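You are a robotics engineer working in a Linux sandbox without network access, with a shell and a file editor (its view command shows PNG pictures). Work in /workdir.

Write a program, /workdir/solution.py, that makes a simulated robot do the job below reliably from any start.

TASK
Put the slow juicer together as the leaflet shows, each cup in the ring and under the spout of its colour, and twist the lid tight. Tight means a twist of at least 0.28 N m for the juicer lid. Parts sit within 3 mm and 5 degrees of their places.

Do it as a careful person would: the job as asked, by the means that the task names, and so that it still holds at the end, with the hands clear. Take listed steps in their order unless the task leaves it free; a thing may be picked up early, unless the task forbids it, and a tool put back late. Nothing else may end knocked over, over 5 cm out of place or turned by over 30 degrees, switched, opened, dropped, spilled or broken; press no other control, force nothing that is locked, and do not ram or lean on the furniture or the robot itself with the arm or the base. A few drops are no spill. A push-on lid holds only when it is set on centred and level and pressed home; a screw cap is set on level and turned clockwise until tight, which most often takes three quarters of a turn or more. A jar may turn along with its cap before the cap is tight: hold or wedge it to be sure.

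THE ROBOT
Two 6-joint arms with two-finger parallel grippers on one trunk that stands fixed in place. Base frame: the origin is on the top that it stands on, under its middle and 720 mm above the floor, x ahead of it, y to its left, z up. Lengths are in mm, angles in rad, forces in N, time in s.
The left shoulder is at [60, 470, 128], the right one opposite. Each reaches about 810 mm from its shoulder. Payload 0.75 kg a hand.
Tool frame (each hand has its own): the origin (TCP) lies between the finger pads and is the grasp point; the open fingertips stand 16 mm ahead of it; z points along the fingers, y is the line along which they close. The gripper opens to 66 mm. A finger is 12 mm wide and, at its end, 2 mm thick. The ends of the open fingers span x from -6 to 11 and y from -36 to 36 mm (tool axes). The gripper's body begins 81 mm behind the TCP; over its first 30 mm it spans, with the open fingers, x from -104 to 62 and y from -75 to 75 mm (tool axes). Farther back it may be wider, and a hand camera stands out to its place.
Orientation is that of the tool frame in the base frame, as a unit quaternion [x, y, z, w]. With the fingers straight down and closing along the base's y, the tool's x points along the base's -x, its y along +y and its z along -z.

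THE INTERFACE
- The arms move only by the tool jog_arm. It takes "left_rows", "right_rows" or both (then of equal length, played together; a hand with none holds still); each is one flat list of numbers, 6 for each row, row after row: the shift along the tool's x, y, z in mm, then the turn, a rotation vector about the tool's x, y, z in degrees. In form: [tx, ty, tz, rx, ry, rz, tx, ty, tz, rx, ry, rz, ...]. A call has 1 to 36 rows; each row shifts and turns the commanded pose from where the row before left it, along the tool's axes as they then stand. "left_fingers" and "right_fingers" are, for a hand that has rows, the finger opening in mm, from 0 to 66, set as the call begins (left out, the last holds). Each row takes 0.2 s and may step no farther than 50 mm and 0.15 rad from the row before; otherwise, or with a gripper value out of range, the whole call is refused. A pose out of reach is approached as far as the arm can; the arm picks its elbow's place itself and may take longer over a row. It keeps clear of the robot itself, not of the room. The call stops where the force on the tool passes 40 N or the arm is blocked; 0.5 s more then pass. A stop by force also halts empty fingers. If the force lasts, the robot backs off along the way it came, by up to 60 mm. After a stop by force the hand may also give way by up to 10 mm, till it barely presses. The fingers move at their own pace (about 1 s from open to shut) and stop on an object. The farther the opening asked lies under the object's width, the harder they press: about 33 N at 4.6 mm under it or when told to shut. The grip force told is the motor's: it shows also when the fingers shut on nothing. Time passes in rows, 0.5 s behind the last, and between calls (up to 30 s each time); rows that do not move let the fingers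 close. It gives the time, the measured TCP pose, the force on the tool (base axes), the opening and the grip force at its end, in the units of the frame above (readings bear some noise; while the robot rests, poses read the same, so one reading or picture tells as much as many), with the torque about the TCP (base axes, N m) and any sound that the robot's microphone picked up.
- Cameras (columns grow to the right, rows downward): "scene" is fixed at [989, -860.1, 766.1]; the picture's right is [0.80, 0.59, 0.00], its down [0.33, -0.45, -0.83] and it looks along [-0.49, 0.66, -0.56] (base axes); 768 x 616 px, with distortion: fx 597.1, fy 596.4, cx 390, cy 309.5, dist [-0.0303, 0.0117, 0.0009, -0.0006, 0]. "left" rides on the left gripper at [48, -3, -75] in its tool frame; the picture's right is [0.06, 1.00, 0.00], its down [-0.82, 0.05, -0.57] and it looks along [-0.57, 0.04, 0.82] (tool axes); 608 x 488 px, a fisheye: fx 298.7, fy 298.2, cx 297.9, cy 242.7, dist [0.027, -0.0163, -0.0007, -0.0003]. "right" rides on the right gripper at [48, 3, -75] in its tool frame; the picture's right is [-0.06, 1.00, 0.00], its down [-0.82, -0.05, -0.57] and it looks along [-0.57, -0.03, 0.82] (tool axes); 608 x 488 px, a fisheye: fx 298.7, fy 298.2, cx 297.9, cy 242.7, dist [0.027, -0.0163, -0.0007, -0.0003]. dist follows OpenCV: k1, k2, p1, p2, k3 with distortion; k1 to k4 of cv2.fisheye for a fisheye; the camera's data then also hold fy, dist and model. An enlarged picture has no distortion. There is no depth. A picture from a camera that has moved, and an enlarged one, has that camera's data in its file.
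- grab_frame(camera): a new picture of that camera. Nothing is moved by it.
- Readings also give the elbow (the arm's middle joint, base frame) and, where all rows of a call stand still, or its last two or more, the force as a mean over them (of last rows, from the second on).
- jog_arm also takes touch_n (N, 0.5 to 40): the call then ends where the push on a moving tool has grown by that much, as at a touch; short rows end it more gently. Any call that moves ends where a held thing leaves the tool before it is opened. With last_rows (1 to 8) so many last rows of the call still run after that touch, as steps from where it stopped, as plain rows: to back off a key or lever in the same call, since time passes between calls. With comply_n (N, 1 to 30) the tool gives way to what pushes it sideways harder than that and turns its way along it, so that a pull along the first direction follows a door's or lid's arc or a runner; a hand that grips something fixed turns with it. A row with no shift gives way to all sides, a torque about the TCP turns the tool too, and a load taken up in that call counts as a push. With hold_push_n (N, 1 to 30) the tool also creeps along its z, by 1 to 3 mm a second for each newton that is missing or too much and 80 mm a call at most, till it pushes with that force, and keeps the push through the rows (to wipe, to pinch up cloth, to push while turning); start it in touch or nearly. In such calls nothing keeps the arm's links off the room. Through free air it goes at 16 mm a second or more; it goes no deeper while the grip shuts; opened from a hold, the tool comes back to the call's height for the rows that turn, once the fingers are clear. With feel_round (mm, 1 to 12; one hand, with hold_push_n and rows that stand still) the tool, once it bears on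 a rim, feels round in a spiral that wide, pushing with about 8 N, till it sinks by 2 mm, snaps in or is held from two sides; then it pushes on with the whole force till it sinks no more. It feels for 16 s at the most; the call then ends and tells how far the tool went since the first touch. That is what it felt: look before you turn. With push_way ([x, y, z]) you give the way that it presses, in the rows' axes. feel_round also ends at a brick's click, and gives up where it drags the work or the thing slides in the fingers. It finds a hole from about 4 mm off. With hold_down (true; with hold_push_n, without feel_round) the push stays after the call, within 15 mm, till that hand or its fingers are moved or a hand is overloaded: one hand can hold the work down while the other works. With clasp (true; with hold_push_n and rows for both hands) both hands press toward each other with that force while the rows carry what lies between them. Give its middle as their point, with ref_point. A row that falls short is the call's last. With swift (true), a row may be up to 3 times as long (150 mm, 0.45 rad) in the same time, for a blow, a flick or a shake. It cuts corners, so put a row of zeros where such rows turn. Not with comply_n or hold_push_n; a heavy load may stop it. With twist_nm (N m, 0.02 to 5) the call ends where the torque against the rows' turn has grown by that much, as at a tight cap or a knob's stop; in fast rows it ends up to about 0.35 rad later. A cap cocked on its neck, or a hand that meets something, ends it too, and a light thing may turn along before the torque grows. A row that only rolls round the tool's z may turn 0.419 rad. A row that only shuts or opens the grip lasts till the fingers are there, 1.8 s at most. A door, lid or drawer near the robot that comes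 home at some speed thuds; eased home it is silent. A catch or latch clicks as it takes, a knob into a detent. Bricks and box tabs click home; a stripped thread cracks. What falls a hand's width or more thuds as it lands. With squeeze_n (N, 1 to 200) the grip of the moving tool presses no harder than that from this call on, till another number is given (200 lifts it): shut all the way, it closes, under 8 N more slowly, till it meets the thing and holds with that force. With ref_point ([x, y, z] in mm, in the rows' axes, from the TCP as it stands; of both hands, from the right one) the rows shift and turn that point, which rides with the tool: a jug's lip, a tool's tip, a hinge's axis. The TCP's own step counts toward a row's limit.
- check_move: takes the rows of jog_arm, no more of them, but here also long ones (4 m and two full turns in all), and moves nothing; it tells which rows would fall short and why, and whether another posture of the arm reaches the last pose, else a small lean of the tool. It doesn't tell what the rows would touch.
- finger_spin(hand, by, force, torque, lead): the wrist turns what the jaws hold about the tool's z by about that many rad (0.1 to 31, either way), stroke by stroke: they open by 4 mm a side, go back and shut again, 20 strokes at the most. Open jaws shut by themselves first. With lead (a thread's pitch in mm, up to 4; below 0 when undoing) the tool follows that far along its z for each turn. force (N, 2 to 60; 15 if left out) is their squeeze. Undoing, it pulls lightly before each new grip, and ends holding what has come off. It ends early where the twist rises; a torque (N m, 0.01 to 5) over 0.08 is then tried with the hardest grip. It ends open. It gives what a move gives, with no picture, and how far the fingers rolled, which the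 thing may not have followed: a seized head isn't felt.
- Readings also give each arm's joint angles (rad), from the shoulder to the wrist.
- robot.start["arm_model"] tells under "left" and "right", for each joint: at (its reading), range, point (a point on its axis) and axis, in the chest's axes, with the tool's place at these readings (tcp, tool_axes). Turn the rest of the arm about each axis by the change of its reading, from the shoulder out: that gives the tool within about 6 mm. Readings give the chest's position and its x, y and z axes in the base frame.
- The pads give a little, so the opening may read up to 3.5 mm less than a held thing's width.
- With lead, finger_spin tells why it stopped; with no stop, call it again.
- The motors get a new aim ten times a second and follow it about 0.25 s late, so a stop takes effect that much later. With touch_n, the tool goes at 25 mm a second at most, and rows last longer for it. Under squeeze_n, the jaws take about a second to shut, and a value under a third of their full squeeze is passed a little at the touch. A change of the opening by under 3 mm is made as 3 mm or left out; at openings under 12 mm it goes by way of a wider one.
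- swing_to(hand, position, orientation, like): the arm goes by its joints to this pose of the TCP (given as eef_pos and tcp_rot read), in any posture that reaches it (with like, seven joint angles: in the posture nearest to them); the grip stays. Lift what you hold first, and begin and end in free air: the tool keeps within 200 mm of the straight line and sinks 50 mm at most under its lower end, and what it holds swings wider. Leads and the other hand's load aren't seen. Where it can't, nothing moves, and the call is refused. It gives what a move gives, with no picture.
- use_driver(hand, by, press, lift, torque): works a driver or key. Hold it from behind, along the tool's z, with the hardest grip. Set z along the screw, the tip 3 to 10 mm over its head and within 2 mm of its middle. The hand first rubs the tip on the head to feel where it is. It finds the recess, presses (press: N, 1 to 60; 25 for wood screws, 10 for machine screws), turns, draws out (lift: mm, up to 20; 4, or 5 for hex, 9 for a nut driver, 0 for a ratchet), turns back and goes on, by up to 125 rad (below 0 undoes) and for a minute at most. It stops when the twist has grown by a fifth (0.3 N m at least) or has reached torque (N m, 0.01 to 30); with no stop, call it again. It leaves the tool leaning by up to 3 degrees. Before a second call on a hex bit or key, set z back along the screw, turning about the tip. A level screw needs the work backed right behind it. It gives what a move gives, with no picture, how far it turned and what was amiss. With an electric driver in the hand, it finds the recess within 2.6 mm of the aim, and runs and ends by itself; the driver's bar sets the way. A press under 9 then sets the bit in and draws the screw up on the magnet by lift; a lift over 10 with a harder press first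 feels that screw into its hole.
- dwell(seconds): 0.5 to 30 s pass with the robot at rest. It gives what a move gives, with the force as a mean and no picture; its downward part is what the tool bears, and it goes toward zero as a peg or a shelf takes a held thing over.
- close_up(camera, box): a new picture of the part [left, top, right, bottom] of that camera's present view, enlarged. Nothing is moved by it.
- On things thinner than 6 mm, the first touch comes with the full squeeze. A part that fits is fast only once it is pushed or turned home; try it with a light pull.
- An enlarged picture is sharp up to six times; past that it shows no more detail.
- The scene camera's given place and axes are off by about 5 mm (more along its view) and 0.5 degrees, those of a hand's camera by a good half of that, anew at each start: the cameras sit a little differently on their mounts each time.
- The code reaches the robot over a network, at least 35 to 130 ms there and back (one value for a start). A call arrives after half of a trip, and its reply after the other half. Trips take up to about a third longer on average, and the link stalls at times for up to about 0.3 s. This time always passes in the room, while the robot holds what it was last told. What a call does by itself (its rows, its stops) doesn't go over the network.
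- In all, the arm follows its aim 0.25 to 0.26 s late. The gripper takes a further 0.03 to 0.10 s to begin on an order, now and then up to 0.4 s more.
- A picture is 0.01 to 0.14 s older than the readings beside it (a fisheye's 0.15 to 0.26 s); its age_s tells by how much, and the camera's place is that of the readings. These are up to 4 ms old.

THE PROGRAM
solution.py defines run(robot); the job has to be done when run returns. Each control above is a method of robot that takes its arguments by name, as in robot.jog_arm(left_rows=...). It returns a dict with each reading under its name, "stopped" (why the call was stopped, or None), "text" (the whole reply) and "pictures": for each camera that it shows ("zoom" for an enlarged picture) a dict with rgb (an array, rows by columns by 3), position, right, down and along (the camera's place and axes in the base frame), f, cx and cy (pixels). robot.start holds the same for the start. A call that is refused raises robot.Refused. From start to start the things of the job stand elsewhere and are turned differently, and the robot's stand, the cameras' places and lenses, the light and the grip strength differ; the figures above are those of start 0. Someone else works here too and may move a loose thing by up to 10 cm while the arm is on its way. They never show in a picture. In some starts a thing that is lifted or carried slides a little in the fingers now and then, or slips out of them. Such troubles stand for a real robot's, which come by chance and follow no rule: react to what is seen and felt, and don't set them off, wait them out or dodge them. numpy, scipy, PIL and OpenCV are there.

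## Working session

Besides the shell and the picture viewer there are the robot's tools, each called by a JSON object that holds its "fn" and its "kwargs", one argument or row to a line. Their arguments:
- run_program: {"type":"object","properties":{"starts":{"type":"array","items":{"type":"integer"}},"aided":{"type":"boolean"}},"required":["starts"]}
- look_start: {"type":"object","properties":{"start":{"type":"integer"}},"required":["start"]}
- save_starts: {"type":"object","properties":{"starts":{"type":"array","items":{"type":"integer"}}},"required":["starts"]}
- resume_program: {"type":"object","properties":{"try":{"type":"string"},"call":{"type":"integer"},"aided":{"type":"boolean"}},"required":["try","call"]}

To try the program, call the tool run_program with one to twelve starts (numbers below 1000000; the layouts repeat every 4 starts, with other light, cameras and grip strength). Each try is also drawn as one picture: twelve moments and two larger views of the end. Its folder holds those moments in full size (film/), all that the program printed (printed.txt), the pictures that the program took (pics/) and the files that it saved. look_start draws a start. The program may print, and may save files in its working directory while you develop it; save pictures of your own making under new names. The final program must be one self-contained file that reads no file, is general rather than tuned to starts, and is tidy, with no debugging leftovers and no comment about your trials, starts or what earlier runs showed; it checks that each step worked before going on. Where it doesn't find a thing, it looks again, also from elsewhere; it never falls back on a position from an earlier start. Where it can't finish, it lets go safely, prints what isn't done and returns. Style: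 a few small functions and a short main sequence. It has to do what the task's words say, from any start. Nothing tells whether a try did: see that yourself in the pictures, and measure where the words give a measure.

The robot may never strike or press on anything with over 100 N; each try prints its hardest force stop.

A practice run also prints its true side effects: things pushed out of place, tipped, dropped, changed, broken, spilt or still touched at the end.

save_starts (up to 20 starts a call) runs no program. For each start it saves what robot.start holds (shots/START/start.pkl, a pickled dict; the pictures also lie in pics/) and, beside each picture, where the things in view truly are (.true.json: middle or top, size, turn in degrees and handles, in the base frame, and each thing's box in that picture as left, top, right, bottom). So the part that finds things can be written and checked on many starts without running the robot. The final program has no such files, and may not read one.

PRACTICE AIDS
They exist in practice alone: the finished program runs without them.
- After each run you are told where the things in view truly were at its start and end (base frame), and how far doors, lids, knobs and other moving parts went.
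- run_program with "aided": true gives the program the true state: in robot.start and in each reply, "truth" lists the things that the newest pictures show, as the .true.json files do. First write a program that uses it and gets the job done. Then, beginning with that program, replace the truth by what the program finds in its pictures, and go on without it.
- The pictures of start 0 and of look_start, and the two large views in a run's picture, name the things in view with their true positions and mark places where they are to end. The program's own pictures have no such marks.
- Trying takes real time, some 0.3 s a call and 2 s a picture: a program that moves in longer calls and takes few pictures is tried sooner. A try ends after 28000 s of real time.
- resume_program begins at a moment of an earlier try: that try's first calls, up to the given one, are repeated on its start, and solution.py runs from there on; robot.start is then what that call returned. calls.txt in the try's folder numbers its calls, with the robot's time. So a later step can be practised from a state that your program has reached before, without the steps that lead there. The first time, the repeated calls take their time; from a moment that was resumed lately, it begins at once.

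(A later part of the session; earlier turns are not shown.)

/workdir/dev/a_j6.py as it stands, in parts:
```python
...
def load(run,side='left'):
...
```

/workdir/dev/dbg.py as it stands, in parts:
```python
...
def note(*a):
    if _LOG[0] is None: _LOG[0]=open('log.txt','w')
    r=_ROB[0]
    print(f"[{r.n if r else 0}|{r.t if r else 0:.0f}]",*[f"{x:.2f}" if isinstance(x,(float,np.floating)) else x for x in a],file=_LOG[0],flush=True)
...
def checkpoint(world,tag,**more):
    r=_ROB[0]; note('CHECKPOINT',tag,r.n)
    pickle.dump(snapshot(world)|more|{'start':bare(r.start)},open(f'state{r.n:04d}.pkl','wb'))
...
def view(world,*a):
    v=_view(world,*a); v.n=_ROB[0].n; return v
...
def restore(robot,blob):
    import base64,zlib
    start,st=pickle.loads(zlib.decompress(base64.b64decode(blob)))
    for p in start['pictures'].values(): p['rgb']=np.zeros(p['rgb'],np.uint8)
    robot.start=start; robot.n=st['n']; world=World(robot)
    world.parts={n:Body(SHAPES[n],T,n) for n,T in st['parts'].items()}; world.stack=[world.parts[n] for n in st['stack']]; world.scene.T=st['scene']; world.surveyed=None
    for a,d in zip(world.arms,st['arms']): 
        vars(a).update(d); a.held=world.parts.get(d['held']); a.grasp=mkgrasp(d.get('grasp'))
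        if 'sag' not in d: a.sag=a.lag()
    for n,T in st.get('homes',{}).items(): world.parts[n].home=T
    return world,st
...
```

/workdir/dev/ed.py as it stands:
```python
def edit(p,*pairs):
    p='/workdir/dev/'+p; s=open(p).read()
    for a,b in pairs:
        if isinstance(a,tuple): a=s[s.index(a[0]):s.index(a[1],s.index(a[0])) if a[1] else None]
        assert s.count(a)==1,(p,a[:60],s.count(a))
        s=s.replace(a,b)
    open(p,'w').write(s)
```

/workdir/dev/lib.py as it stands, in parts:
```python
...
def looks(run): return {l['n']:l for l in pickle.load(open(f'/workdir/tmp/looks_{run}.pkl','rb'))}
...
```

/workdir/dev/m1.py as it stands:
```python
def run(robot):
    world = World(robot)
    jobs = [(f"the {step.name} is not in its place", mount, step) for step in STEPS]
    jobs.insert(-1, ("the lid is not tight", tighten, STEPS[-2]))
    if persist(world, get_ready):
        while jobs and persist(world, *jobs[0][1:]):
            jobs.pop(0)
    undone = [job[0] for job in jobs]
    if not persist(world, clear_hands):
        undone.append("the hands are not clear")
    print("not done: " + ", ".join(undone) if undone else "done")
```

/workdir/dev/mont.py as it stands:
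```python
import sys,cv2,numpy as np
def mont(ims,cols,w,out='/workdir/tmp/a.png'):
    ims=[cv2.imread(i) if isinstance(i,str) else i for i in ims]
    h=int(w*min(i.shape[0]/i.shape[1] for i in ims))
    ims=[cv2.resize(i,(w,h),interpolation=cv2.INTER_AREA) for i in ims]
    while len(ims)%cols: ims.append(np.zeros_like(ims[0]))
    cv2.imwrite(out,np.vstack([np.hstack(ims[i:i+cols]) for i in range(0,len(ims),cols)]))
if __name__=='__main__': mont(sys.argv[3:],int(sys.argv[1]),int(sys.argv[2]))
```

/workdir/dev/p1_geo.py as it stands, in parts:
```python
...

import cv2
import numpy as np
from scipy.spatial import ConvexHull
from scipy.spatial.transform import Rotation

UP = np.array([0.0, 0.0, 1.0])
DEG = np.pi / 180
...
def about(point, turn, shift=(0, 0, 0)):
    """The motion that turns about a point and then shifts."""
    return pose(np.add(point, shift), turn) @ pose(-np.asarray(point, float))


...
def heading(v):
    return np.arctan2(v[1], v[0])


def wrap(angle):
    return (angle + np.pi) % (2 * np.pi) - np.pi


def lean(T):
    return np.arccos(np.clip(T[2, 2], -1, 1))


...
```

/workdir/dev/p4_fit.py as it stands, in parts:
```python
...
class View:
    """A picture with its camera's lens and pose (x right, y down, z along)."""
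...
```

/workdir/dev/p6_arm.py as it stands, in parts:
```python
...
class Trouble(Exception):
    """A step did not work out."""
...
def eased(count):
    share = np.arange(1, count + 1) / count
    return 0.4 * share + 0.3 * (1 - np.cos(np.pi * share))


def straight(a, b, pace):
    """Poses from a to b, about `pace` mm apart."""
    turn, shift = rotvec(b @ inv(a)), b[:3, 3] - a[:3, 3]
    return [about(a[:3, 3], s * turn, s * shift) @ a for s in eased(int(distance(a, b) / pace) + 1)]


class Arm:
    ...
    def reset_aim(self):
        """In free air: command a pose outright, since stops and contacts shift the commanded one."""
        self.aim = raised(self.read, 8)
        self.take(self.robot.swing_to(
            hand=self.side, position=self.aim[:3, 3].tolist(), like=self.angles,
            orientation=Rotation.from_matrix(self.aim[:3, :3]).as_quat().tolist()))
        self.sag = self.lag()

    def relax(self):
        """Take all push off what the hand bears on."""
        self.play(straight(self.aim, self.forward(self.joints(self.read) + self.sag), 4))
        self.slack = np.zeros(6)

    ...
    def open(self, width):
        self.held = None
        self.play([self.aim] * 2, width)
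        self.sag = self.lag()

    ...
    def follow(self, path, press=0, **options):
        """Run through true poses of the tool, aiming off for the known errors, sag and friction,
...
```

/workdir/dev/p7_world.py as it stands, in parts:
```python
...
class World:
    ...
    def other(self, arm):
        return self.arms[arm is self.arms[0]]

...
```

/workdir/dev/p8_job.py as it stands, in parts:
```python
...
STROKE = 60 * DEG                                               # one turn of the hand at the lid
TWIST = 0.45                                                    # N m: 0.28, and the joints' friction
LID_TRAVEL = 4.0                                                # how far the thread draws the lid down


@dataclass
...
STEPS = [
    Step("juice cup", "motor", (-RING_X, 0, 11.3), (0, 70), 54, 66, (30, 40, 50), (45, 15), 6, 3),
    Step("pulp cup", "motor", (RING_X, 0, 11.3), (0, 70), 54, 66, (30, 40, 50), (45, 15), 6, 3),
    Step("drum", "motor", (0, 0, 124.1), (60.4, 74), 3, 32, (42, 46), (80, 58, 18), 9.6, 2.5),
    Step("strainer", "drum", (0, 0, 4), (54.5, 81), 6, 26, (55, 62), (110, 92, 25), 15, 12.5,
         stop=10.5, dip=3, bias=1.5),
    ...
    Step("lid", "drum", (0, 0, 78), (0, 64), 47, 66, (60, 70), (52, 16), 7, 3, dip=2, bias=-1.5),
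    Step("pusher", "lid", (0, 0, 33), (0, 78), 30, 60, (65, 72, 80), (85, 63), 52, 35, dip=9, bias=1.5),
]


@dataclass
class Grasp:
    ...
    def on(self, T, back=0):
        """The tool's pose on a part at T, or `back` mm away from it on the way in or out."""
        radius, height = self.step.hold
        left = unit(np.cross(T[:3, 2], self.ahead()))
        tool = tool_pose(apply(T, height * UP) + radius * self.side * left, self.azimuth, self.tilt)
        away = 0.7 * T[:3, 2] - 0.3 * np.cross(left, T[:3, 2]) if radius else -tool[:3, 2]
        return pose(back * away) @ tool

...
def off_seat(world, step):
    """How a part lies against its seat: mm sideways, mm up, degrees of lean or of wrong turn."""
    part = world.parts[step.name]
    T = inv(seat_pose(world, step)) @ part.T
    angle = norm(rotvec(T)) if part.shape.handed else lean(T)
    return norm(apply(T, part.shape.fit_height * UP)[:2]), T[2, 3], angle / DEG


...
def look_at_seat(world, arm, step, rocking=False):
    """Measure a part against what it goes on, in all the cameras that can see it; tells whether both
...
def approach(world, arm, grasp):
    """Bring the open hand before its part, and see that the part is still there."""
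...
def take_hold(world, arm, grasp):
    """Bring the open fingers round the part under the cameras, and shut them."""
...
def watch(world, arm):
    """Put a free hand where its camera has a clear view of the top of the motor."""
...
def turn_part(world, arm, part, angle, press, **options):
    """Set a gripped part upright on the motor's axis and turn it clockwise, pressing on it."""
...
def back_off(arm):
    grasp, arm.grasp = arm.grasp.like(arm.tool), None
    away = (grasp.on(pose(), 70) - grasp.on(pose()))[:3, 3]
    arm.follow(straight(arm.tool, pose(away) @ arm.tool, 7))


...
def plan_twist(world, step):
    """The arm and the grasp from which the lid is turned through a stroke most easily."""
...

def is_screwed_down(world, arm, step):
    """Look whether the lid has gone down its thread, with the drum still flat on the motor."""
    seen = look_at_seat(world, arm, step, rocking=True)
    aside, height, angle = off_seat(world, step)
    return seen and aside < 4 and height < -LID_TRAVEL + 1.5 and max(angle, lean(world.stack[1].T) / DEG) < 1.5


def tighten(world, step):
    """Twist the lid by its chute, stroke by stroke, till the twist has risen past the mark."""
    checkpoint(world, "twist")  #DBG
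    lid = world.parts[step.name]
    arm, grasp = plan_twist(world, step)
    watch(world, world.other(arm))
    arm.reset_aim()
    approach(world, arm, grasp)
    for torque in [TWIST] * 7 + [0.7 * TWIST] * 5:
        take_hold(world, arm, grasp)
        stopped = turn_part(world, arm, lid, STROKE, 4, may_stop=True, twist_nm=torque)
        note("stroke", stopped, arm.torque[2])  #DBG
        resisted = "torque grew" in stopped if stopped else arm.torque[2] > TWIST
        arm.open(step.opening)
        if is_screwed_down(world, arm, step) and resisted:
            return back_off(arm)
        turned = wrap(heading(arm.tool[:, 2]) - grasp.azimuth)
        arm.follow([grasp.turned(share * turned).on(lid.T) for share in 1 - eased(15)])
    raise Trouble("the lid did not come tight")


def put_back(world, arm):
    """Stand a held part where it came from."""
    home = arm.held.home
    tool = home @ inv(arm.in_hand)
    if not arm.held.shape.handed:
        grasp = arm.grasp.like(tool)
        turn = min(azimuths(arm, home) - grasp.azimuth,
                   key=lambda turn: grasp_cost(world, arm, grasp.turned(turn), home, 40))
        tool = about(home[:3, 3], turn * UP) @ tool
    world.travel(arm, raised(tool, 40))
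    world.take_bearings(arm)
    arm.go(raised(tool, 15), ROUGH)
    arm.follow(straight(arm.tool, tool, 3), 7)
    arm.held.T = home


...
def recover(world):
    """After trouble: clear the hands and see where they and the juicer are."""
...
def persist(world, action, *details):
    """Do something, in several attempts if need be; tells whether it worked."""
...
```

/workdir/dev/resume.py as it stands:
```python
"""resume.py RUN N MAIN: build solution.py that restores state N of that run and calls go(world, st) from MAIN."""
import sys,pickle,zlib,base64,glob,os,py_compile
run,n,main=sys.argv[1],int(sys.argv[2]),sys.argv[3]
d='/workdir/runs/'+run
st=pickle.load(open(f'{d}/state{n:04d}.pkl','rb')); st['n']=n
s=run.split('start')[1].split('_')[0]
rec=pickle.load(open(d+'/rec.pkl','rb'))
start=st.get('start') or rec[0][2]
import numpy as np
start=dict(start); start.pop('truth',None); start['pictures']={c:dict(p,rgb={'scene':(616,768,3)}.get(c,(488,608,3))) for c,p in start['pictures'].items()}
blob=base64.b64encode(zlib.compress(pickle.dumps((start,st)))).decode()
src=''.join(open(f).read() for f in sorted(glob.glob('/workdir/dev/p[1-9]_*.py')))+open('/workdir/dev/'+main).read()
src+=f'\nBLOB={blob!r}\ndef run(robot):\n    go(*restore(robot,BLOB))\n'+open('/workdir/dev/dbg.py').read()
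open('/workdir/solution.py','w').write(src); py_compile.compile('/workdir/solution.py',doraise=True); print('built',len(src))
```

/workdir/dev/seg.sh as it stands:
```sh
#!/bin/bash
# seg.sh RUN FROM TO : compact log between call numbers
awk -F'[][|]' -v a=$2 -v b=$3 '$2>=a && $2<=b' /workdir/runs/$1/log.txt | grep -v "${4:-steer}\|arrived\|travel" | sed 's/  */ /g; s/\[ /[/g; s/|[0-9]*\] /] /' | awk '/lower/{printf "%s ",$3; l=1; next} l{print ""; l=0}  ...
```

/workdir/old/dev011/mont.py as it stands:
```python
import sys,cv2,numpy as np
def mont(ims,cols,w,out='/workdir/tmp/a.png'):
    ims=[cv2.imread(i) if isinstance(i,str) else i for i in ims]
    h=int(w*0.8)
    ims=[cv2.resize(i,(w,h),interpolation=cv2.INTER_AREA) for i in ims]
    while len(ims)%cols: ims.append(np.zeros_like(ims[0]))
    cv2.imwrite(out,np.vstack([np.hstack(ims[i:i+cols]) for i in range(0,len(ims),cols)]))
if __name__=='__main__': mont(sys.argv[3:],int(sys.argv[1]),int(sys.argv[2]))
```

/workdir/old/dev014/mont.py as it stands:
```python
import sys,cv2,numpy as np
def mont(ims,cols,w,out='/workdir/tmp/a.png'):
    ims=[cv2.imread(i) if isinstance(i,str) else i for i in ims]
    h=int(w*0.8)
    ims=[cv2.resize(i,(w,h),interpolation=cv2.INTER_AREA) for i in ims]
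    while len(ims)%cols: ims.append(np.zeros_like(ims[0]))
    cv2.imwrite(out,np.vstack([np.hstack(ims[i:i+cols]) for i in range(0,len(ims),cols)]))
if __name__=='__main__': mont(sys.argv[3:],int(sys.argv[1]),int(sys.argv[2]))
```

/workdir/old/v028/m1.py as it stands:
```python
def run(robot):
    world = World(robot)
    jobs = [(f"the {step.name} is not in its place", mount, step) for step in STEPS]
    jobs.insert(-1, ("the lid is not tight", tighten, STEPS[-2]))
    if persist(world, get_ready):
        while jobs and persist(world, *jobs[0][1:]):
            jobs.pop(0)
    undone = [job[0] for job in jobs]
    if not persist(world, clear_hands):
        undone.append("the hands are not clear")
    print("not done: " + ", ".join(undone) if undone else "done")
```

```bash
cd /workdir && cat dev/a_stroke.py; for r in 021 022 027 028; do python3 dev/a_stroke.py $r 2>&1 | cut -c1-170; done | head -70
```

```text
import pickle,sys,glob,re,numpy as np
for run in sys.argv[1:]:
  for d in sorted(glob.glob(f'/workdir/runs/{run}_start*')):
    try: rec=pickle.load(open(d+'/rec.pkl','rb'))
    except Exception as e: continue
    log=open(d+'/log.txt').read().split('\n')
    print('==',d.split('/')[-1])
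    for n,(k,a,o) in enumerate(rec):
        if 'twist_nm' in a:
            side='left' if 'left_rows' in a else 'right'
            prev=rec[n-1][2]
            off=next((l for l in log if 'OFF' in l and int(re.match(r'\[(\d+)',l)[1])>n),'')
            st=o.get('stopped') or ''
            row=re.search(r'row (\d+)',st)
            print(n,a['twist_nm'],'tq0 %.2f'%prev[side+'_ft_torque'][2],'tq1 %.2f'%o[side+'_ft_torque'][2],'w %.1f'%o[side+'_width'],'row',row and row[1],st[:0],off.split('OFF')[-1][4:60])
== 021_start11
== 021_start12
== 021_start2
557 0.45 tq0 0.07 tq1 0.10 w 47.7 row None   [ 0.1 -3.4  0.1] [ 0.1 -0. ]
572 0.45 tq0 -0.05 tq1 -0.38 w 46.7 row 19   [ 0.1 -4.9  0. ] [ 0.1 -0.1]
== 021_start21
731 0.45 tq0 0.06 tq1 0.13 w 47.1 row None   [ 0.1 -3.7  0. ] [-0.1  0. ]
744 0.45 tq0 0.07 tq1 -0.16 w 47.1 row 21   [ 0.2 -4.9  0. ] [-0.1  0.2]
== 021_start22
== 021_start7
574 0.45 tq0 -0.03 tq1 0.12 w 47.4 row None   [ 0.2 -0.7  0. ] [0.1 0.1]
588 0.45 tq0 0.03 tq1 -0.05 w 47.2 row 18   [ 0.1 -4.8  0. ] [ 0.  -0.1]
== 022_start11
381 0.45 tq0 0.05 tq1 0.12 w 47.3 row None   [ 0.5 -3.1  0. ] [0.4 0.3]
398 0.45 tq0 -0.06 tq1 -0.10 w 47.1 row 18   [ 0.4 -4.8  0.1] [ 0.4 -0.2]
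== 022_start12
399 0.45 tq0 0.00 tq1 0.15 w 47.5 row None   [ 1.  -3.3  0.1] [-1.  -0.1]
416 0.45 tq0 -0.07 tq1 -0.17 w 47.3 row 19   [ 0.1 -4.8  0.1] [ 0.1 -0. ]
== 022_start22
519 0.45 tq0 -0.11 tq1 0.11 w 47.9 row None   [ 2.3 -3.5  0. ] [-2.3  0. ]
536 0.45 tq0 -0.15 tq1 0.63 w 44.9 row None   [ 2.6 -4.9  0. ] [-2.6 -0.3]
558 0.45 tq0 0.00 tq1 -0.02 w 47.9 row 4   [ 2.5 -4.8  0. ] [-2.5  0.2]
580 0.45 tq0 0.14 tq1 -0.26 w 47.6 row 4   [ 2.5 -4.8  0.1] [-2.5  0. ]
600 0.45 tq0 -0.11 tq1 -0.18 w 47.6 row 3   [ 2.5 -4.8  0.1] [-2.5  0.2]
619 0.45 tq0 0.09 tq1 -0.15 w 47.6 row 3   [ 2.5 -4.8  0.1] [-2.5  0.2]
637 0.45 tq0 -0.13 tq1 -0.10 w 47.6 row 3   [ 2.5 -4.8  0.1] [-2.5  0.4]
659 0.32 tq0 0.00 tq1 -0.24 w 47.3 row 3   [ 2.4 -4.8  0.1] [-2.4  0. ]
679 0.32 tq0 0.03 tq1 -0.26 w 47.6 row 3   [ 2.6 -4.8  0.1] [-2.6  0. ]
698 0.32 tq0 -0.09 tq1 -0.21 w 47.6 row 3   [ 2.5 -4.8  0.1] [-2.5  0.2]
716 0.32 tq0 0.37 tq1 0.58 w 42.8 row None   [ 1.9 -5.   0. ] [-1.9 -0.4]
737 0.32 tq0 0.14 tq1 0.53 w 42.5 row None   [ 2.2 -5.   0. ] [-2.2 -0. ]
775 0.45 tq0 0.04 tq1 -0.21 w 47.6 row 4   [ 2.3 -4.9  0.1] [-2.2 -0.2]
795 0.45 tq0 -0.16 tq1 -0.12 w 47.3 row 3   [ 2.4 -4.9  0.1] [-2.4 -0.2]
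815 0.45 tq0 0.30 tq1 0.50 w 42.5 row None   [ 1.4 -5.1  0. ] [-1.4  0.2]
832 0.45 tq0 -0.13 tq1 0.60 w 42.5 row None   [ 2.5 -4.9  0. ] [-2.4 -0.7]
856 0.45 tq0 0.23 tq1 0.54 w 42.5 row None   [ 2.2 -5.   0. ] [-2.1  0.4]
873 0.45 tq0 -0.03 tq1 -0.24 w 47.9 row 4   [ 2.  -5.   0.1] [-1.8  0.9]
== 022_start23
366 0.45 tq0 0.10 tq1 0.09 w 48.0 row None   [ 0.4 -3.3  0. ] [0.2 0.3]
380 0.45 tq0 0.04 tq1 -0.23 w 47.2 row 19   [ 0.2 -4.9  0.1] [ 0.2 -0.1]
== 022_start24
398 0.45 tq0 0.05 tq1 0.12 w 47.2 row None   [ 0.1 -3.6  0.1] [-0.1  0. ]
415 0.45 tq0 0.03 tq1 -0.14 w 47.2 row 24   [ 0.  -4.8  0.1] [-0. -0.]
== 022_start25
420 0.45 tq0 0.06 tq1 0.13 w 47.7 row None   [ 1.2 -3.5  0. ] [-1.1 -0.5]
430 0.45 tq0 0.07 tq1 -0.15 w 47.7 row 19   [ 0.1 -4.9  0. ] [0.1 0. ]
== 027_start27
== 027_start28
== 027_start29
469 0.45 tq0 0.03 tq1 0.11 w 48.5 row None   [ 0.7 -3.4  0.1] [0.6 0.3]
483 0.45 tq0 0.02 tq1 -0.01 w 47.8 row 17   [ 0.2 -4.8  0.1] [0.1 0.1]
== 027_start30
428 0.45 tq0 0.03 tq1 0.12 w 48.0 row None   [ 0.3 -0.7  0.3] [-0.3 -0. ]
447 0.45 tq0 -0.06 tq1 -0.04 w 48.0 row 18   [ 0.1 -4.8  0. ] [-0.1  0. ]
== 027_start31
429 0.45 tq0 0.02 tq1 0.09 w 48.2 row None   [ 2.2 -2.6  0. ] [-2.2  0.1]
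444 0.45 tq0 -0.04 tq1 -0.18 w 48.0 row 20   [ 0.8 -3.7  0. ] [-0.4  0.7]
457 0.45 tq0 0.18 tq1 -0.06 w 47.4 row 4   [ 1.3 -4.4  0. ] [-1.2  0.3]
467 0.45 tq0 -0.01 tq1 -0.13 w 47.2 row 3   [ 2.  -4.5  0. ] [-2.   0.2]
== 027_start32
447 0.45 tq0 0.03 tq1 0.14 w 47.6 row None   [ 0.3 -3.4  0.1] [ 0.2 -0.3]
464 0.45 tq0 -0.01 tq1 -0.14 w 47.6 row 18   [ 0.1 -4.8  0.1] [-0.  -0.1]
== 028_start27
459 0.45 tq0 -0.13 tq1 0.08 w 47.3 row None   [ 0.3 -3.8  0.1] [-0.   0.3]
477 0.45 tq0 -0.07 tq1 -0.04 w 47.3 row 21   [ 0.1 -5.   0.1] [0.1 0. ]
== 028_start28
410 0.45 tq0 -0.08 tq1 0.15 w 48.1 row None   [ 0.2 -3.5  0. ] [-0.1  0.2]
424 0.45 tq0 0.07 tq1 -0.12 w 48.3 row 19   [ 0.1 -4.8  0. ] [-0.   0.1]
== 028_start29
393 0.45 tq0 0.07 tq1 0.14 w 48.0 row None   [ 0.7 -3.4  0.1] [-0.7 -0.2]
```

```bash
cd /workdir && python3 - <<'E'
import pickle,numpy as np
L=pickle.load(open('runs/028_start29/looks.pkl','rb'))
for l in L:
    if l['n'] in (397,400,423,426,452): print(l['n'],{k:round(float(np.degrees(np.arccos(min(1,l['parts'][k][2,2])))),2) for k in('drum','lid')})
l=[l for l in L if l['n']==452][0]
pickle.dump({k:l[k] for k in('parts','homes','stack','scene','arms')},open('runs/028_start29/state0452.pkl','wb'))
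E
cat > dev/x9.py <<'E'
def truth(world, tag):
    world.view(None)
    t = world.robot.truth
    note("TRUTH", tag, *[(n, t[n]['yaw'], t[n]['centre'], t[n].get('tilt')) for n in ('lid', 'drum', 'motor')])
    return t['lid'].get('tilt')


def go(world, st):
    step = STEPS[5]
    lid = world.parts["lid"]
    arm, grasp = plan_twist(world, step)
    look_at_seat(world, arm, step, rocking=True)
    truth(world, "begin")
    for back, press in ((0, 10), (-5, 10), (-9, 14)):
        if back == 0:
            turned = wrap(heading(arm.tool[:, 2]) - grasp.azimuth)
            arm.follow([grasp.turned(share * turned).on(lid.T) for share in 1 - eased(15)])
        take_hold(world, arm, grasp)
        axis = np.r_[world.stack[0].T[:2, 3], lid.T[2, 3]]
        tool = about(lid.T[:3, 3], np.cross(lid.T[:3, 2], UP), axis - lid.T[:3, 3]) @ arm.tool
        arm.follow(straight(arm.tool, tool, 2), 3)
        truth(world, "levelled")
        arm.follow([about(axis, -t * DEG * UP) @ tool for t in np.linspace(0, back, 9)[1:]], press)
        truth(world, f"turned {back} {press} force {arm.force} tq {arm.torque}")
        arm.relax()
        arm.open(66)
        look_at_seat(world, arm, step, rocking=True)
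        if truth(world, "open") < 1:
            break
E
python3 dev/resume.py 028_start29 452 x9.py
```

```text
397 {'drum': 0.06, 'lid': 0.1}
400 {'drum': 0.87, 'lid': 0.11}
423 {'drum': 0.87, 'lid': 0.07}
426 {'drum': 1.77, 'lid': 0.1}
452 {'drum': 1.77, 'lid': 0.1}
built 93820
```

{"fn": "resume_program", "kwargs": {
  "try": "028_start29",
  "call": 452,
  "aided": true
}}

```text
start 29: the program ran to its end; ended at 636 s after 78 calls; force stops 0; side effects: none; picture: runs/029_start29/film.png
truly, at the start (base frame, mm): juicer motor middle [469.0, -45.0, 87.0], turned 86.0 degrees; juice cup middle [572.0, -418.0, 56.0], turned 97.0 degrees; pulp cup middle [537.0, 378.0, 56.0], turned 90.0 degrees; juicer drum middle [426.0, -366.0, 51.0], turned 97.0 degrees; juicer strainer middle [528.0, 238.0, 46.0], turned 90.0 degrees; juicer auger middle [556.0, -289.0, 51.0], turned 97.0 degrees; juicer pusher middle [378.0, 214.0, 50.0], turned 90.0 degrees; juicer lid middle [390.0, 354.0, 51.0], turned 90.0 degrees; juicer leaflet middle [173.0, -33.0, 133.0], turned 92.0 degrees; grey draining board middle [453.0, 300.0, 4.0], turned 90.0 degrees; white draining board middle [486.0, -358.0, 4.0], turned 97.0 degrees
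truly, at the end (base frame, mm): juicer motor middle [469.0, -45.0, 87.0], turned 86.0 degrees; juice cup middle [461.0, -154.0, 60.0], turned 159.0 degrees; pulp cup middle [475.0, 62.0, 60.0], turned 54.0 degrees; juicer drum middle [470.0, -46.0, 171.0], turned 84.0 degrees; juicer strainer middle [470.0, -48.0, 170.0], turned 84.0 degrees; juicer auger middle [469.0, -46.0, 185.0], turned 86.0 degrees; juicer pusher middle [378.0, 214.0, 50.0], turned 90.0 degrees; juicer lid middle [469.0, -50.0, 244.0], turned 4.0 degrees; juicer leaflet middle [173.0, -33.0, 133.0], turned 92.0 degrees; grey draining board middle [453.0, 300.0, 4.0], turned 90.0 degrees; white draining board middle [486.0, -358.0, 4.0], turned 97.0 degrees
```

```bash
cd /workdir && grep "TRUTH\|STOP\|EXC\|Error" runs/029_start29/log.txt | sed 's/  */ /g; s/np.float64//g' | cut -c1-230
```

```text
[456|558] TRUTH begin ('lid', 2.0, [468.0, -52.0, 244.0], 3) ('drum', 85.0, [469.0, -48.0, 171.0], 3) ('motor', 86.0, [469.0, -45.0, 87.0], 0)
[476|587] TRUTH levelled ('lid', 1.0, [471.0, -48.0, 246.0], 2) ('drum', 84.0, [471.0, -45.0, 173.0], 2) ('motor', 86.0, [469.0, -45.0, 87.0], 0)
[478|590] TRUTH turned 0 10 force [-2.6 -5.7 11.6] tq [-0.1 0.4 0. ] ('lid', 1.0, [472.0, -46.0, 247.0], 1) ('drum', 84.0, [471.0, -45.0, 173.0], 1) ('motor', 86.0, [469.0, -45.0, 87.0], 0)
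[484|593] TRUTH open ('lid', 1.0, [469.0, -51.0, 244.0], 3) ('drum', 84.0, [470.0, -46.0, 171.0], 3) ('motor', 86.0, [469.0, -45.0, 87.0], 0)
[498|608] TRUTH levelled ('lid', 1.0, [470.0, -46.0, 247.0], 1) ('drum', 84.0, [471.0, -45.0, 174.0], 1) ('motor', 86.0, [469.0, -45.0, 87.0], 0)
[500|610] TRUTH turned -5 10 force [-8.6 -6.9 6.1] tq [ 0. 0.3 -0.4] ('lid', 2.0, [470.0, -47.0, 246.0], 1) ('drum', 84.0, [471.0, -45.0, 173.0], 1) ('motor', 86.0, [469.0, -45.0, 87.0], 0)
[506|613] TRUTH open ('lid', 2.0, [469.0, -50.0, 244.0], 3) ('drum', 84.0, [470.0, -46.0, 171.0], 3) ('motor', 86.0, [469.0, -45.0, 87.0], 0)
[522|628] TRUTH levelled ('lid', 1.0, [468.0, -46.0, 246.0], 2) ('drum', 84.0, [470.0, -45.0, 173.0], 2) ('motor', 86.0, [469.0, -45.0, 87.0], 0)
[524|630] TRUTH turned -9 14 force [-9.3 -7.4 6.9] tq [ 0.1 0.1 -0.4] ('lid', 4.0, [469.0, -47.0, 246.0], 2) ('drum', 84.0, [470.0, -45.0, 173.0], 2) ('motor', 86.0, [469.0, -45.0, 87.0], 0)
[530|633] TRUTH open ('lid', 4.0, [469.0, -50.0, 244.0], 3) ('drum', 84.0, [470.0, -46.0, 171.0], 3) ('motor', 86.0, [469.0, -45.0, 87.0], 0)
```

```bash
cd /workdir && ls runs/029_start29/look*.jpg | tail -3; python3 dev/mont.py 1 1500 $(ls runs/029_start29/look*.jpg | tail -1) && echo ok
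```

```text
runs/029_start29/look0512.jpg
runs/029_start29/look0515.jpg
runs/029_start29/look0529.jpg
ok
```

View /workdir/tmp/a.png

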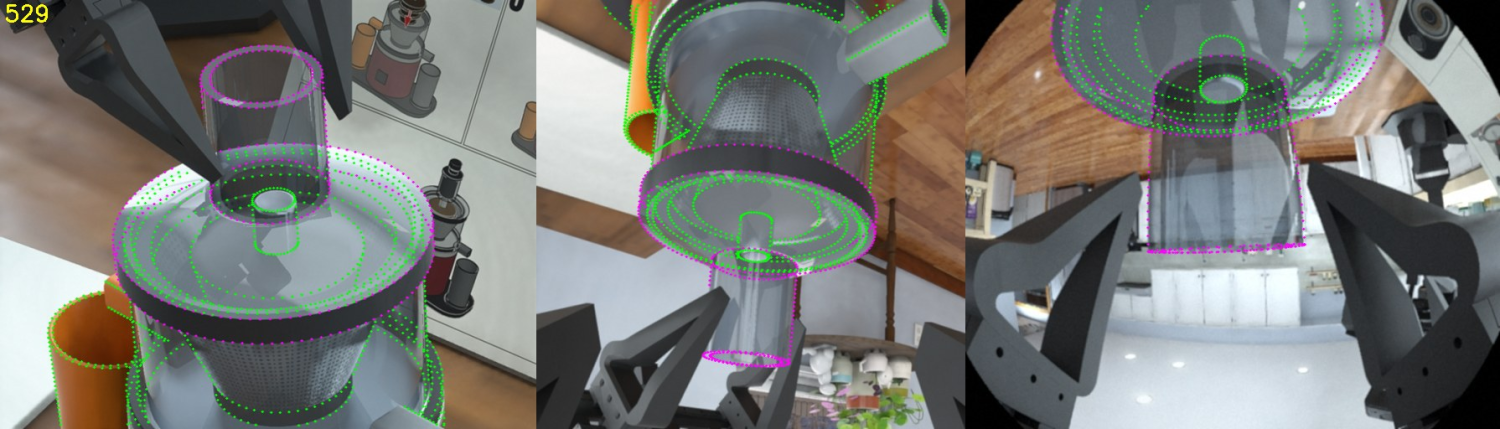

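```bash
cd /workdir && python3 - <<'E'
s=open('dev/x9.py').read()
s=s.replace("((0, 10), (-5, 10), (-9, 14))","((-4, -5), (-4, -10), (-6, -14))").replace("if back == 0:","if press == -5:")
s=s.replace('''        arm.relax()
''','''        arm.follow([about(axis, -back * DEG * UP, -s * 8 * UP) @ tool for s in eased(6)], 3)
        truth(world, "down")
        arm.relax()
''')
s=s.replace("if truth(world, \"open\") < 1:\n            break","if truth(world, \"open\") < 1:\n            break")
open('dev/x9.py','w').write(s)
E
python3 dev/resume.py 028_start29 452 x9.py
```

```text
built 93947
```

{"fn": "resume_program", "kwargs": {
  "try": "028_start29",
  "call": 452,
  "aided": true
}}

```text
start 29: the program ran to its end; ended at 591 s after 26 calls; force stops 0; side effects: none; picture: runs/030_start29/film.png
truly, at the start (base frame, mm): juicer motor middle [469.0, -45.0, 87.0], turned 86.0 degrees; juice cup middle [572.0, -418.0, 56.0], turned 97.0 degrees; pulp cup middle [537.0, 378.0, 56.0], turned 90.0 degrees; juicer drum middle [426.0, -366.0, 51.0], turned 97.0 degrees; juicer strainer middle [528.0, 238.0, 46.0], turned 90.0 degrees; juicer auger middle [556.0, -289.0, 51.0], turned 97.0 degrees; juicer pusher middle [378.0, 214.0, 50.0], turned 90.0 degrees; juicer lid middle [390.0, 354.0, 51.0], turned 90.0 degrees; juicer leaflet middle [173.0, -33.0, 133.0], turned 92.0 degrees; grey draining board middle [453.0, 300.0, 4.0], turned 90.0 degrees; white draining board middle [486.0, -358.0, 4.0], turned 97.0 degrees
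truly, at the end (base frame, mm): juicer motor middle [469.0, -45.0, 87.0], turned 86.0 degrees; juice cup middle [461.0, -154.0, 60.0], turned 159.0 degrees; pulp cup middle [475.0, 62.0, 60.0], turned 54.0 degrees; juicer drum middle [470.0, -45.0, 168.0], turned 87.0 degrees; juicer strainer middle [470.0, -45.0, 167.0], turned 88.0 degrees; juicer auger middle [469.0, -45.0, 182.0], turned 87.0 degrees; juicer pusher middle [378.0, 214.0, 50.0], turned 90.0 degrees; juicer lid middle [470.0, -45.0, 241.0], turned 5.0 degrees; juicer leaflet middle [173.0, -33.0, 133.0], turned 92.0 degrees; grey draining board middle [453.0, 300.0, 4.0], turned 90.0 degrees; white draining board middle [486.0, -358.0, 4.0], turned 97.0 degrees
```

```bash
cd /workdir && grep "TRUTH\|STOP\|EXC\|Error" runs/030_start29/log.txt | sed 's/  */ /g; s/np.float64//g' | cut -c1-200
```

```text
[456|558] TRUTH begin ('lid', 2.0, [468.0, -52.0, 244.0], 3) ('drum', 85.0, [469.0, -48.0, 171.0], 3) ('motor', 86.0, [469.0, -45.0, 87.0], 0)
[468|580] TRUTH levelled ('lid', 2.0, [469.0, -46.0, 241.0], 0) ('drum', 85.0, [469.0, -46.0, 168.0], 0) ('motor', 86.0, [469.0, -45.0, 87.0], 0)
[470|582] TRUTH turned -4 -5 force [-8.3 -6.2 -3.3] tq [-0.1 -0.1 -0.3] ('lid', 5.0, [471.0, -45.0, 241.0], 1) ('drum', 87.0, [470.0, -45.0, 168.0], 1) ('motor', 86.0, [469.0, -45.0, 87.0], 0)
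[472|584] TRUTH down ('lid', 5.0, [470.0, -45.0, 241.0], 0) ('drum', 87.0, [470.0, -45.0, 168.0], 0) ('motor', 86.0, [469.0, -45.0, 87.0], 0)
[478|587] TRUTH open ('lid', 5.0, [470.0, -45.0, 241.0], 0) ('drum', 87.0, [470.0, -45.0, 168.0], 0) ('motor', 86.0, [469.0, -45.0, 87.0], 0)
```

```bash
cd /workdir && tail -2 runs/029_start29/calls.txt | cut -c1-150; python3 - <<'E'
import pickle,numpy as np
L=pickle.load(open('runs/029_start29/looks.pkl','rb'))
print([l['n'] for l in L])
l=[l for l in L if l['n']==505][0]
st={k:l[k] for k in('parts','homes','stack','scene','arms')}; st['start']=pickle.load(open('runs/028_start29/rec.pkl','rb'))[0][2]
pickle.dump(st,open('runs/029_start29/state0505.pkl','wb'))
s=open('dev/x9.py').read()
s=s.replace("if press == -5:","if False:")
open('dev/x9.py','w').write(s)
E
python3 dev/resume.py 029_start29 505 x9.py
```

```text
529 633.5 s grab_frame
530 635.7 s grab_frame
[455, 459, 466, 473, 483, 486, 491, 495, 505, 508, 512, 515, 529]
built 94881
```

{"fn": "resume_program", "kwargs": {
  "try": "029_start29",
  "call": 505,
  "aided": true
}}

```text
start 29: the program ran to its end; ended at 655 s after 53 calls; force stops 0; side effects: none; picture: runs/031_start29/film.png
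truly, at the start (base frame, mm): juicer motor middle [469.0, -45.0, 87.0], turned 86.0 degrees; juice cup middle [572.0, -418.0, 56.0], turned 97.0 degrees; pulp cup middle [537.0, 378.0, 56.0], turned 90.0 degrees; juicer drum middle [426.0, -366.0, 51.0], turned 97.0 degrees; juicer strainer middle [528.0, 238.0, 46.0], turned 90.0 degrees; juicer auger middle [556.0, -289.0, 51.0], turned 97.0 degrees; juicer pusher middle [378.0, 214.0, 50.0], turned 90.0 degrees; juicer lid middle [390.0, 354.0, 51.0], turned 90.0 degrees; juicer leaflet middle [173.0, -33.0, 133.0], turned 92.0 degrees; grey draining board middle [453.0, 300.0, 4.0], turned 90.0 degrees; white draining board middle [486.0, -358.0, 4.0], turned 97.0 degrees
truly, at the end (base frame, mm): juicer motor middle [469.0, -45.0, 87.0], turned 86.0 degrees; juice cup middle [461.0, -154.0, 60.0], turned 159.0 degrees; pulp cup middle [475.0, 62.0, 60.0], turned 54.0 degrees; juicer drum middle [469.0, -45.0, 168.0], turned 87.0 degrees; juicer strainer middle [469.0, -47.0, 167.0], turned 88.0 degrees; juicer auger middle [469.0, -46.0, 182.0], turned 87.0 degrees; juicer pusher middle [378.0, 214.0, 50.0], turned 90.0 degrees; juicer lid middle [469.0, -45.0, 241.0], turned 5.0 degrees; juicer leaflet middle [173.0, -33.0, 133.0], turned 92.0 degrees; grey draining board middle [453.0, 300.0, 4.0], turned 90.0 degrees; white draining board middle [486.0, -358.0, 4.0], turned 97.0 degrees
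```

```bash
cd /workdir && grep "TRUTH\|STOP\|EXC\|Error" runs/031_start29/log.txt | sed 's/  */ /g; s/np.float64//g' | cut -c1-200
```

```text
[509|613] TRUTH begin ('lid', 2.0, [469.0, -50.0, 244.0], 3) ('drum', 84.0, [470.0, -46.0, 171.0], 3) ('motor', 86.0, [469.0, -45.0, 87.0], 0)
[524|627] TRUTH levelled ('lid', 1.0, [468.0, -45.0, 246.0], 2) ('drum', 84.0, [470.0, -44.0, 173.0], 2) ('motor', 86.0, [469.0, -45.0, 87.0], 0)
[526|629] TRUTH turned -4 -5 force [-7.6 -6.3 -3.2] tq [ 0. -0. -0.3] ('lid', 4.0, [470.0, -46.0, 247.0], 1) ('drum', 86.0, [471.0, -45.0, 174.0], 1) ('motor', 86.0, [469.0, -45.0, 87.0], 0)
[528|631] TRUTH down ('lid', 4.0, [468.0, -47.0, 245.0], 2) ('drum', 86.0, [470.0, -45.0, 172.0], 2) ('motor', 86.0, [469.0, -45.0, 87.0], 0)
[534|634] TRUTH open ('lid', 3.0, [469.0, -50.0, 244.0], 3) ('drum', 86.0, [470.0, -46.0, 171.0], 3) ('motor', 86.0, [469.0, -45.0, 87.0], 0)
[548|646] TRUTH levelled ('lid', 3.0, [469.0, -46.0, 246.0], 1) ('drum', 86.0, [470.0, -45.0, 173.0], 1) ('motor', 86.0, [469.0, -45.0, 87.0], 0)
[550|648] TRUTH turned -4 -10 force [-7.7 -5.6 -7.4] tq [-0. -0. -0.4] ('lid', 6.0, [469.0, -45.0, 241.0], 0) ('drum', 88.0, [469.0, -45.0, 168.0], 0) ('motor', 86.0, [469.0, -45.0, 87.0], 0)
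[552|650] TRUTH down ('lid', 5.0, [469.0, -45.0, 241.0], 0) ('drum', 87.0, [469.0, -45.0, 168.0], 0) ('motor', 86.0, [469.0, -45.0, 87.0], 0)
[558|652] TRUTH open ('lid', 5.0, [469.0, -45.0, 241.0], 0) ('drum', 87.0, [469.0, -45.0, 168.0], 0) ('motor', 86.0, [469.0, -45.0, 87.0], 0)
```

```bash
cd /workdir && python3 - <<'E'
exec(open('dev/ed.py').read())
edit('p8_job.py',
(('def is_screwed_down(','def put_back('),
'''def is_screwed_down(world, arm, step):
    """Look whether the lid has gone down its thread, with the drum still flat on the motor."""
    seen = look_at_seat(world, arm, step, rocking=True)
    on_motor = replace(step, base="motor", seat=np.add(step.seat, DRUM.seat))
    return seen and np.less(off_seat(world, on_motor), (4, 1.5 - LID_TRAVEL, LEVEL)).all()


def stroke(world, arm, lid, torque):
    """Turn the gripped lid on; tells whether it resisted with that torque.  If it leans, a spout has
    climbed out of its notch: then the weight is taken off and the drum is turned back into it."""
    if lean(lid.T) > LEVEL * DEG:
        turn_part(world, arm, lid, -6 * DEG, -7)
        return False
    stopped = turn_part(world, arm, lid, STROKE, 4, may_stop=True, twist_nm=torque)
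    note("stroke", stopped, arm.torque[2])  #DBG
    return "torque grew" in stopped if stopped else arm.torque[2] > TWIST


def tighten(world, step):
    """Twist the lid by its chute, stroke by stroke, till the twist has risen past the mark."""
    checkpoint(world, "twist")  #DBG
    lid = world.parts[step.name]
    arm, grasp = plan_twist(world, step)
    watch(world, world.other(arm))
    arm.reset_aim()
    approach(world, arm, grasp)
    for torque in [TWIST] * 3 + [0.8 * TWIST] * 9:
        take_hold(world, arm, grasp)
        resisted = stroke(world, arm, lid, torque)
        arm.open(step.opening)
        if is_screwed_down(world, arm, step) and resisted:
            return back_off(arm)
        turned = wrap(heading(arm.tool[:, 2]) - grasp.azimuth)
        arm.follow([grasp.turned(share * turned).on(lid.T) for share in 1 - eased(15)])
    raise Trouble("the lid did not come tight")


'''),
('''LID_TRAVEL = 4.0                                                # how far the thread draws the lid down
''','''LID_TRAVEL = 4.0                                                # how far the thread draws the lid down
LEVEL = 1.5                                                     # degrees: a lid that leans less is level
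'''),
('''35, dip=9, bias=1.5),
]
''','''35, dip=9, bias=1.5),
]
DRUM, LID = STEPS[2], STEPS[5]
'''))
edit('m1.py',('tighten, STEPS[-2]','tighten, LID'))
E
cat > dev/x9.py <<'E'
def go(world, st):
    arm, grasp = plan_twist(world, LID)
    look_at_seat(world, arm, LID, rocking=True)
    back_off(arm)
    print(persist(world, tighten, LID), persist(world, mount, STEPS[-1]), persist(world, clear_hands))
E
python3 dev/resume.py 029_start29 505 x9.py
```

```text
built 94272
```

{"fn": "resume_program", "kwargs": {
  "try": "029_start29",
  "call": 505,
  "aided": true
}}

```text
start 29: the program ran to its end; ended at 714 s after 79 calls; force stops 0; side effects: none; picture: runs/032_start29/film.png
truly, at the start (base frame, mm): juicer motor middle [469.0, -45.0, 87.0], turned 86.0 degrees; juice cup middle [572.0, -418.0, 56.0], turned 97.0 degrees; pulp cup middle [537.0, 378.0, 56.0], turned 90.0 degrees; juicer drum middle [426.0, -366.0, 51.0], turned 97.0 degrees; juicer strainer middle [528.0, 238.0, 46.0], turned 90.0 degrees; juicer auger middle [556.0, -289.0, 51.0], turned 97.0 degrees; juicer pusher middle [378.0, 214.0, 50.0], turned 90.0 degrees; juicer lid middle [390.0, 354.0, 51.0], turned 90.0 degrees; juicer leaflet middle [173.0, -33.0, 133.0], turned 92.0 degrees; grey draining board middle [453.0, 300.0, 4.0], turned 90.0 degrees; white draining board middle [486.0, -358.0, 4.0], turned 97.0 degrees
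truly, at the end (base frame, mm): juicer motor middle [469.0, -45.0, 87.0], turned 86.0 degrees; juice cup middle [461.0, -154.0, 60.0], turned 159.0 degrees; pulp cup middle [475.0, 62.0, 60.0], turned 54.0 degrees; juicer drum middle [469.0, -46.0, 168.0], turned 85.0 degrees; juicer strainer middle [468.0, -47.0, 167.0], turned 86.0 degrees; juicer auger middle [469.0, -45.0, 182.0], turned 86.0 degrees; juicer pusher middle [373.0, 148.0, 27.0], turned -176.0 degrees; juicer lid middle [469.0, -46.0, 241.0], turned 3.0 degrees; white draining board middle [486.0, -358.0, 4.0], turned 97.0 degrees; grey draining board middle [453.0, 300.0, 4.0], turned 90.0 degrees
trouble: stopped in row 11 (left hand): the held thing left the tool; the commanded pose is now the measured one
EXC AttributeError("'NoneType' object has no attribute 'tone'")
```

```bash
cd /workdir && grep "stroke\|OFF lid\|EXC\|Error\|TROUBLE" runs/032_start29/log.txt | sed 's/  */ /g; s/np.float64//g' | cut -c1-130 | head -30
```

```text
[508|613] OFF lid [ 0.4 -4.9 3.3] [0.1 0.4]
[530|637] OFF lid [ 0.5 -4.8 0.1] [-0. 0.5]
[545|657] stroke stopped in row 4 (right hand): the torque grew by the amount asked; the commanded pose is now the measured one -0
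[549|658] OFF lid [ 0.3 -4.9 0.1] [-0. 0.3]
[572|696] TROUBLE stopped in row 11 (left hand): the held thing left the tool; the commanded pose is now the measured one
[584|712] EXC Traceback (most recent call last):
AttributeError: 'NoneType' object has no attribute 'tone'
```

```bash
cd /workdir && python3 - <<'E'
exec(open('dev/ed.py').read())
edit('resume.py',("blob=base64","""import cv2
first=sorted(glob.glob(f'/workdir/runs/*_start{s}/pics/000_scene.png'))[0] if len(sys.argv)<5 else None
if len(sys.argv)>4:
    d0='/workdir/runs/'+sys.argv[4]; first=[f for f in sorted(glob.glob(d0+'/pics/*scene*.png')) if '/000_' not in f][0]
st['survey']=cv2.imencode('.png',cv2.imread(first))[1].tobytes(); print(first)
blob=base64"""))
edit('dbg.py',("world.surveyed=None\n","world.surveyed=View(dict(start['pictures']['scene'],rgb=cv2.imdecode(np.frombuffer(st['survey'],np.uint8),1)[...,::-1]))\n"))
E
ls runs/032_start29/state*; cat > dev/x9.py <<'E'
def go(world, st):
    recover(world)
    print(persist(world, mount, STEPS[-1]), persist(world, clear_hands))
E
python3 dev/resume.py 032_start29 572 x9.py 028_start29; dev/seg.sh 032_start29 550 590 | cut -c1-170
```

```text
runs/032_start29/state0509.pkl
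runs/032_start29/state0550.pkl
runs/032_start29/state0572.pkl
runs/032_start29/state0581.pkl
/workdir/runs/028_start29/pics/008_scene.png
built 1004144
[550] CHECKPOINT pusher 550
[551] look pusher 0.0 s:69/ est [-88.4 261.7 11.2 2.5] TRUE [-91. 259. 8. 0.]
[551] PLAN pusher 1.30 left -89.29 -71.89 80.00 1
[555] look drum 31.2 r:64/80,79,52,63,46,56,97 [3.1 0.2] est [-0.9 -1. 123.9 0.3] TRUE [0. -1. 125. 0.]
[560] look pusher 27.6 s:70/|l:56/73,53,70,75,65 [1.6 0.6] [3.7 0. ] [1.2 0. ] est [-89.8 261.1 7.2 0. ] TRUE [-91. 259. 8. 0.]
[560] look pusher 29.6 s:69/|l:58/74,56,68,84,68 [2. 0.8] [1.1 0. ] [1.2 0. ] est [-89.1 261.5 6.4 0. ] TRUE [-91. 259. 8. 0.]
[563] look pusher 22.7 s:70/|l:63/68,41,60,74,73 [1.8 0.5] [1.7 0. ] [1.5 0. ] est [-90. 260.1 6.3 0. ] TRUE [-91. 259. 8. 0.]
[563] look pusher 22.0 s:70/|l:61/68,36,59,75,73 [1.4 0.4] [0.7 0. ] [0.8 0. ] est [-89.8 259.6 5.9 0. ] TRUE [-91. 259. 8. 0.]
[567] look pusher 20.4 s:82/|l:56/72,39,66,83,79 [1.4 0.3] [0.6 0. ] [1. 0.] est [-90.2 260.5 6.8 0. ] TRUE [-91. 259. 8. 0.]
[567] look pusher 20.6 s:82/|l:56/70,43,66,83,80 [1.1 0.2] [0.4 0. ] [0.4 0. ] est [-89.8 260.6 6.8 0. ] TRUE [-91. 259. 8. 0.]
[567] grasp miss [0.7 -0.2 0.1 0.4 -0.3 0.2]
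[568] width 30.20
[571] look pusher 18.3 s:61/|l:73/69,73,63,73 [0.7 0.6] [2.2 0.6] [1.3 0. ] est [-88.6 260.3 37.8 0.7] TRUE [-90. 259. 40. 0.]
[571] look pusher 17.7 s:62/|l:69/69,73,60,74 [1.1 0.6] [0. 0.3] [0.5 0. ] est [-88.3 260.3 37.5 0.7] TRUE [-90. 259. 40. 0.]
[572] STOPPED stopped in row 11 (left hand): the held thing left the tool; the commanded pose is now the measured one
[572] TEXT ['heard: thud']
[572] TROUBLE stopped in row 11 (left hand): the held thing left the tool; the commanded pose is now the measured one
[572] CHECKPOINT trouble 572
[580] look motor 9.0 l:70/75,47 [7.8 0.5] est [0. 0. 0. 0.] TRUE [0. 0. 0. 0.]
[581] look motor 13.9 r:60/73,49,86 [7.8 0.7] est [0. 0. 0. 0.] TRUE [0. 0. 0. 0.]
[581] CHECKPOINT pusher 581
[582] look pusher 0.0 s:13/ est [-91.4 251.3 12.3 3.7] TRUE [-96. 193. -4. 91.]
[583] look pusher 0.0 s:14/ est [-91.7 252.3 11.2 5.1] TRUE [-96. 193. -4. 91.]
[584] EXC Traceback (most recent call last):
[584] cpu 24.71
```

{"fn": "resume_program", "kwargs": {
  "try": "032_start29",
  "call": 572,
  "aided": true
}}

```text
start 29: the program ran to its end; ended at 937 s after 121 calls; force stops 0; side effects: none; picture: runs/033_start29/film.png
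truly, at the start (base frame, mm): juicer motor middle [469.0, -45.0, 87.0], turned 86.0 degrees; juice cup middle [572.0, -418.0, 56.0], turned 97.0 degrees; pulp cup middle [537.0, 378.0, 56.0], turned 90.0 degrees; juicer drum middle [426.0, -366.0, 51.0], turned 97.0 degrees; juicer strainer middle [528.0, 238.0, 46.0], turned 90.0 degrees; juicer auger middle [556.0, -289.0, 51.0], turned 97.0 degrees; juicer pusher middle [378.0, 214.0, 50.0], turned 90.0 degrees; juicer lid middle [390.0, 354.0, 51.0], turned 90.0 degrees; juicer leaflet middle [173.0, -33.0, 133.0], turned 92.0 degrees; grey draining board middle [453.0, 300.0, 4.0], turned 90.0 degrees; white draining board middle [486.0, -358.0, 4.0], turned 97.0 degrees
truly, at the end (base frame, mm): juicer motor middle [469.0, -45.0, 87.0], turned 86.0 degrees; juice cup middle [461.0, -154.0, 60.0], turned 159.0 degrees; pulp cup middle [475.0, 62.0, 60.0], turned 54.0 degrees; juicer drum middle [469.0, -44.0, 168.0], turned 85.0 degrees; juicer strainer middle [469.0, -45.0, 167.0], turned 86.0 degrees; juicer auger middle [469.0, -45.0, 182.0], turned 86.0 degrees; juicer pusher middle [468.0, -45.0, 273.0], turned 134.0 degrees; juicer lid middle [469.0, -44.0, 241.0], turned 3.0 degrees; white draining board middle [486.0, -358.0, 4.0], turned 97.0 degrees; grey draining board middle [453.0, 300.0, 4.0], turned 90.0 degrees
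trouble: a place is out of the left arm's reach
True True
```

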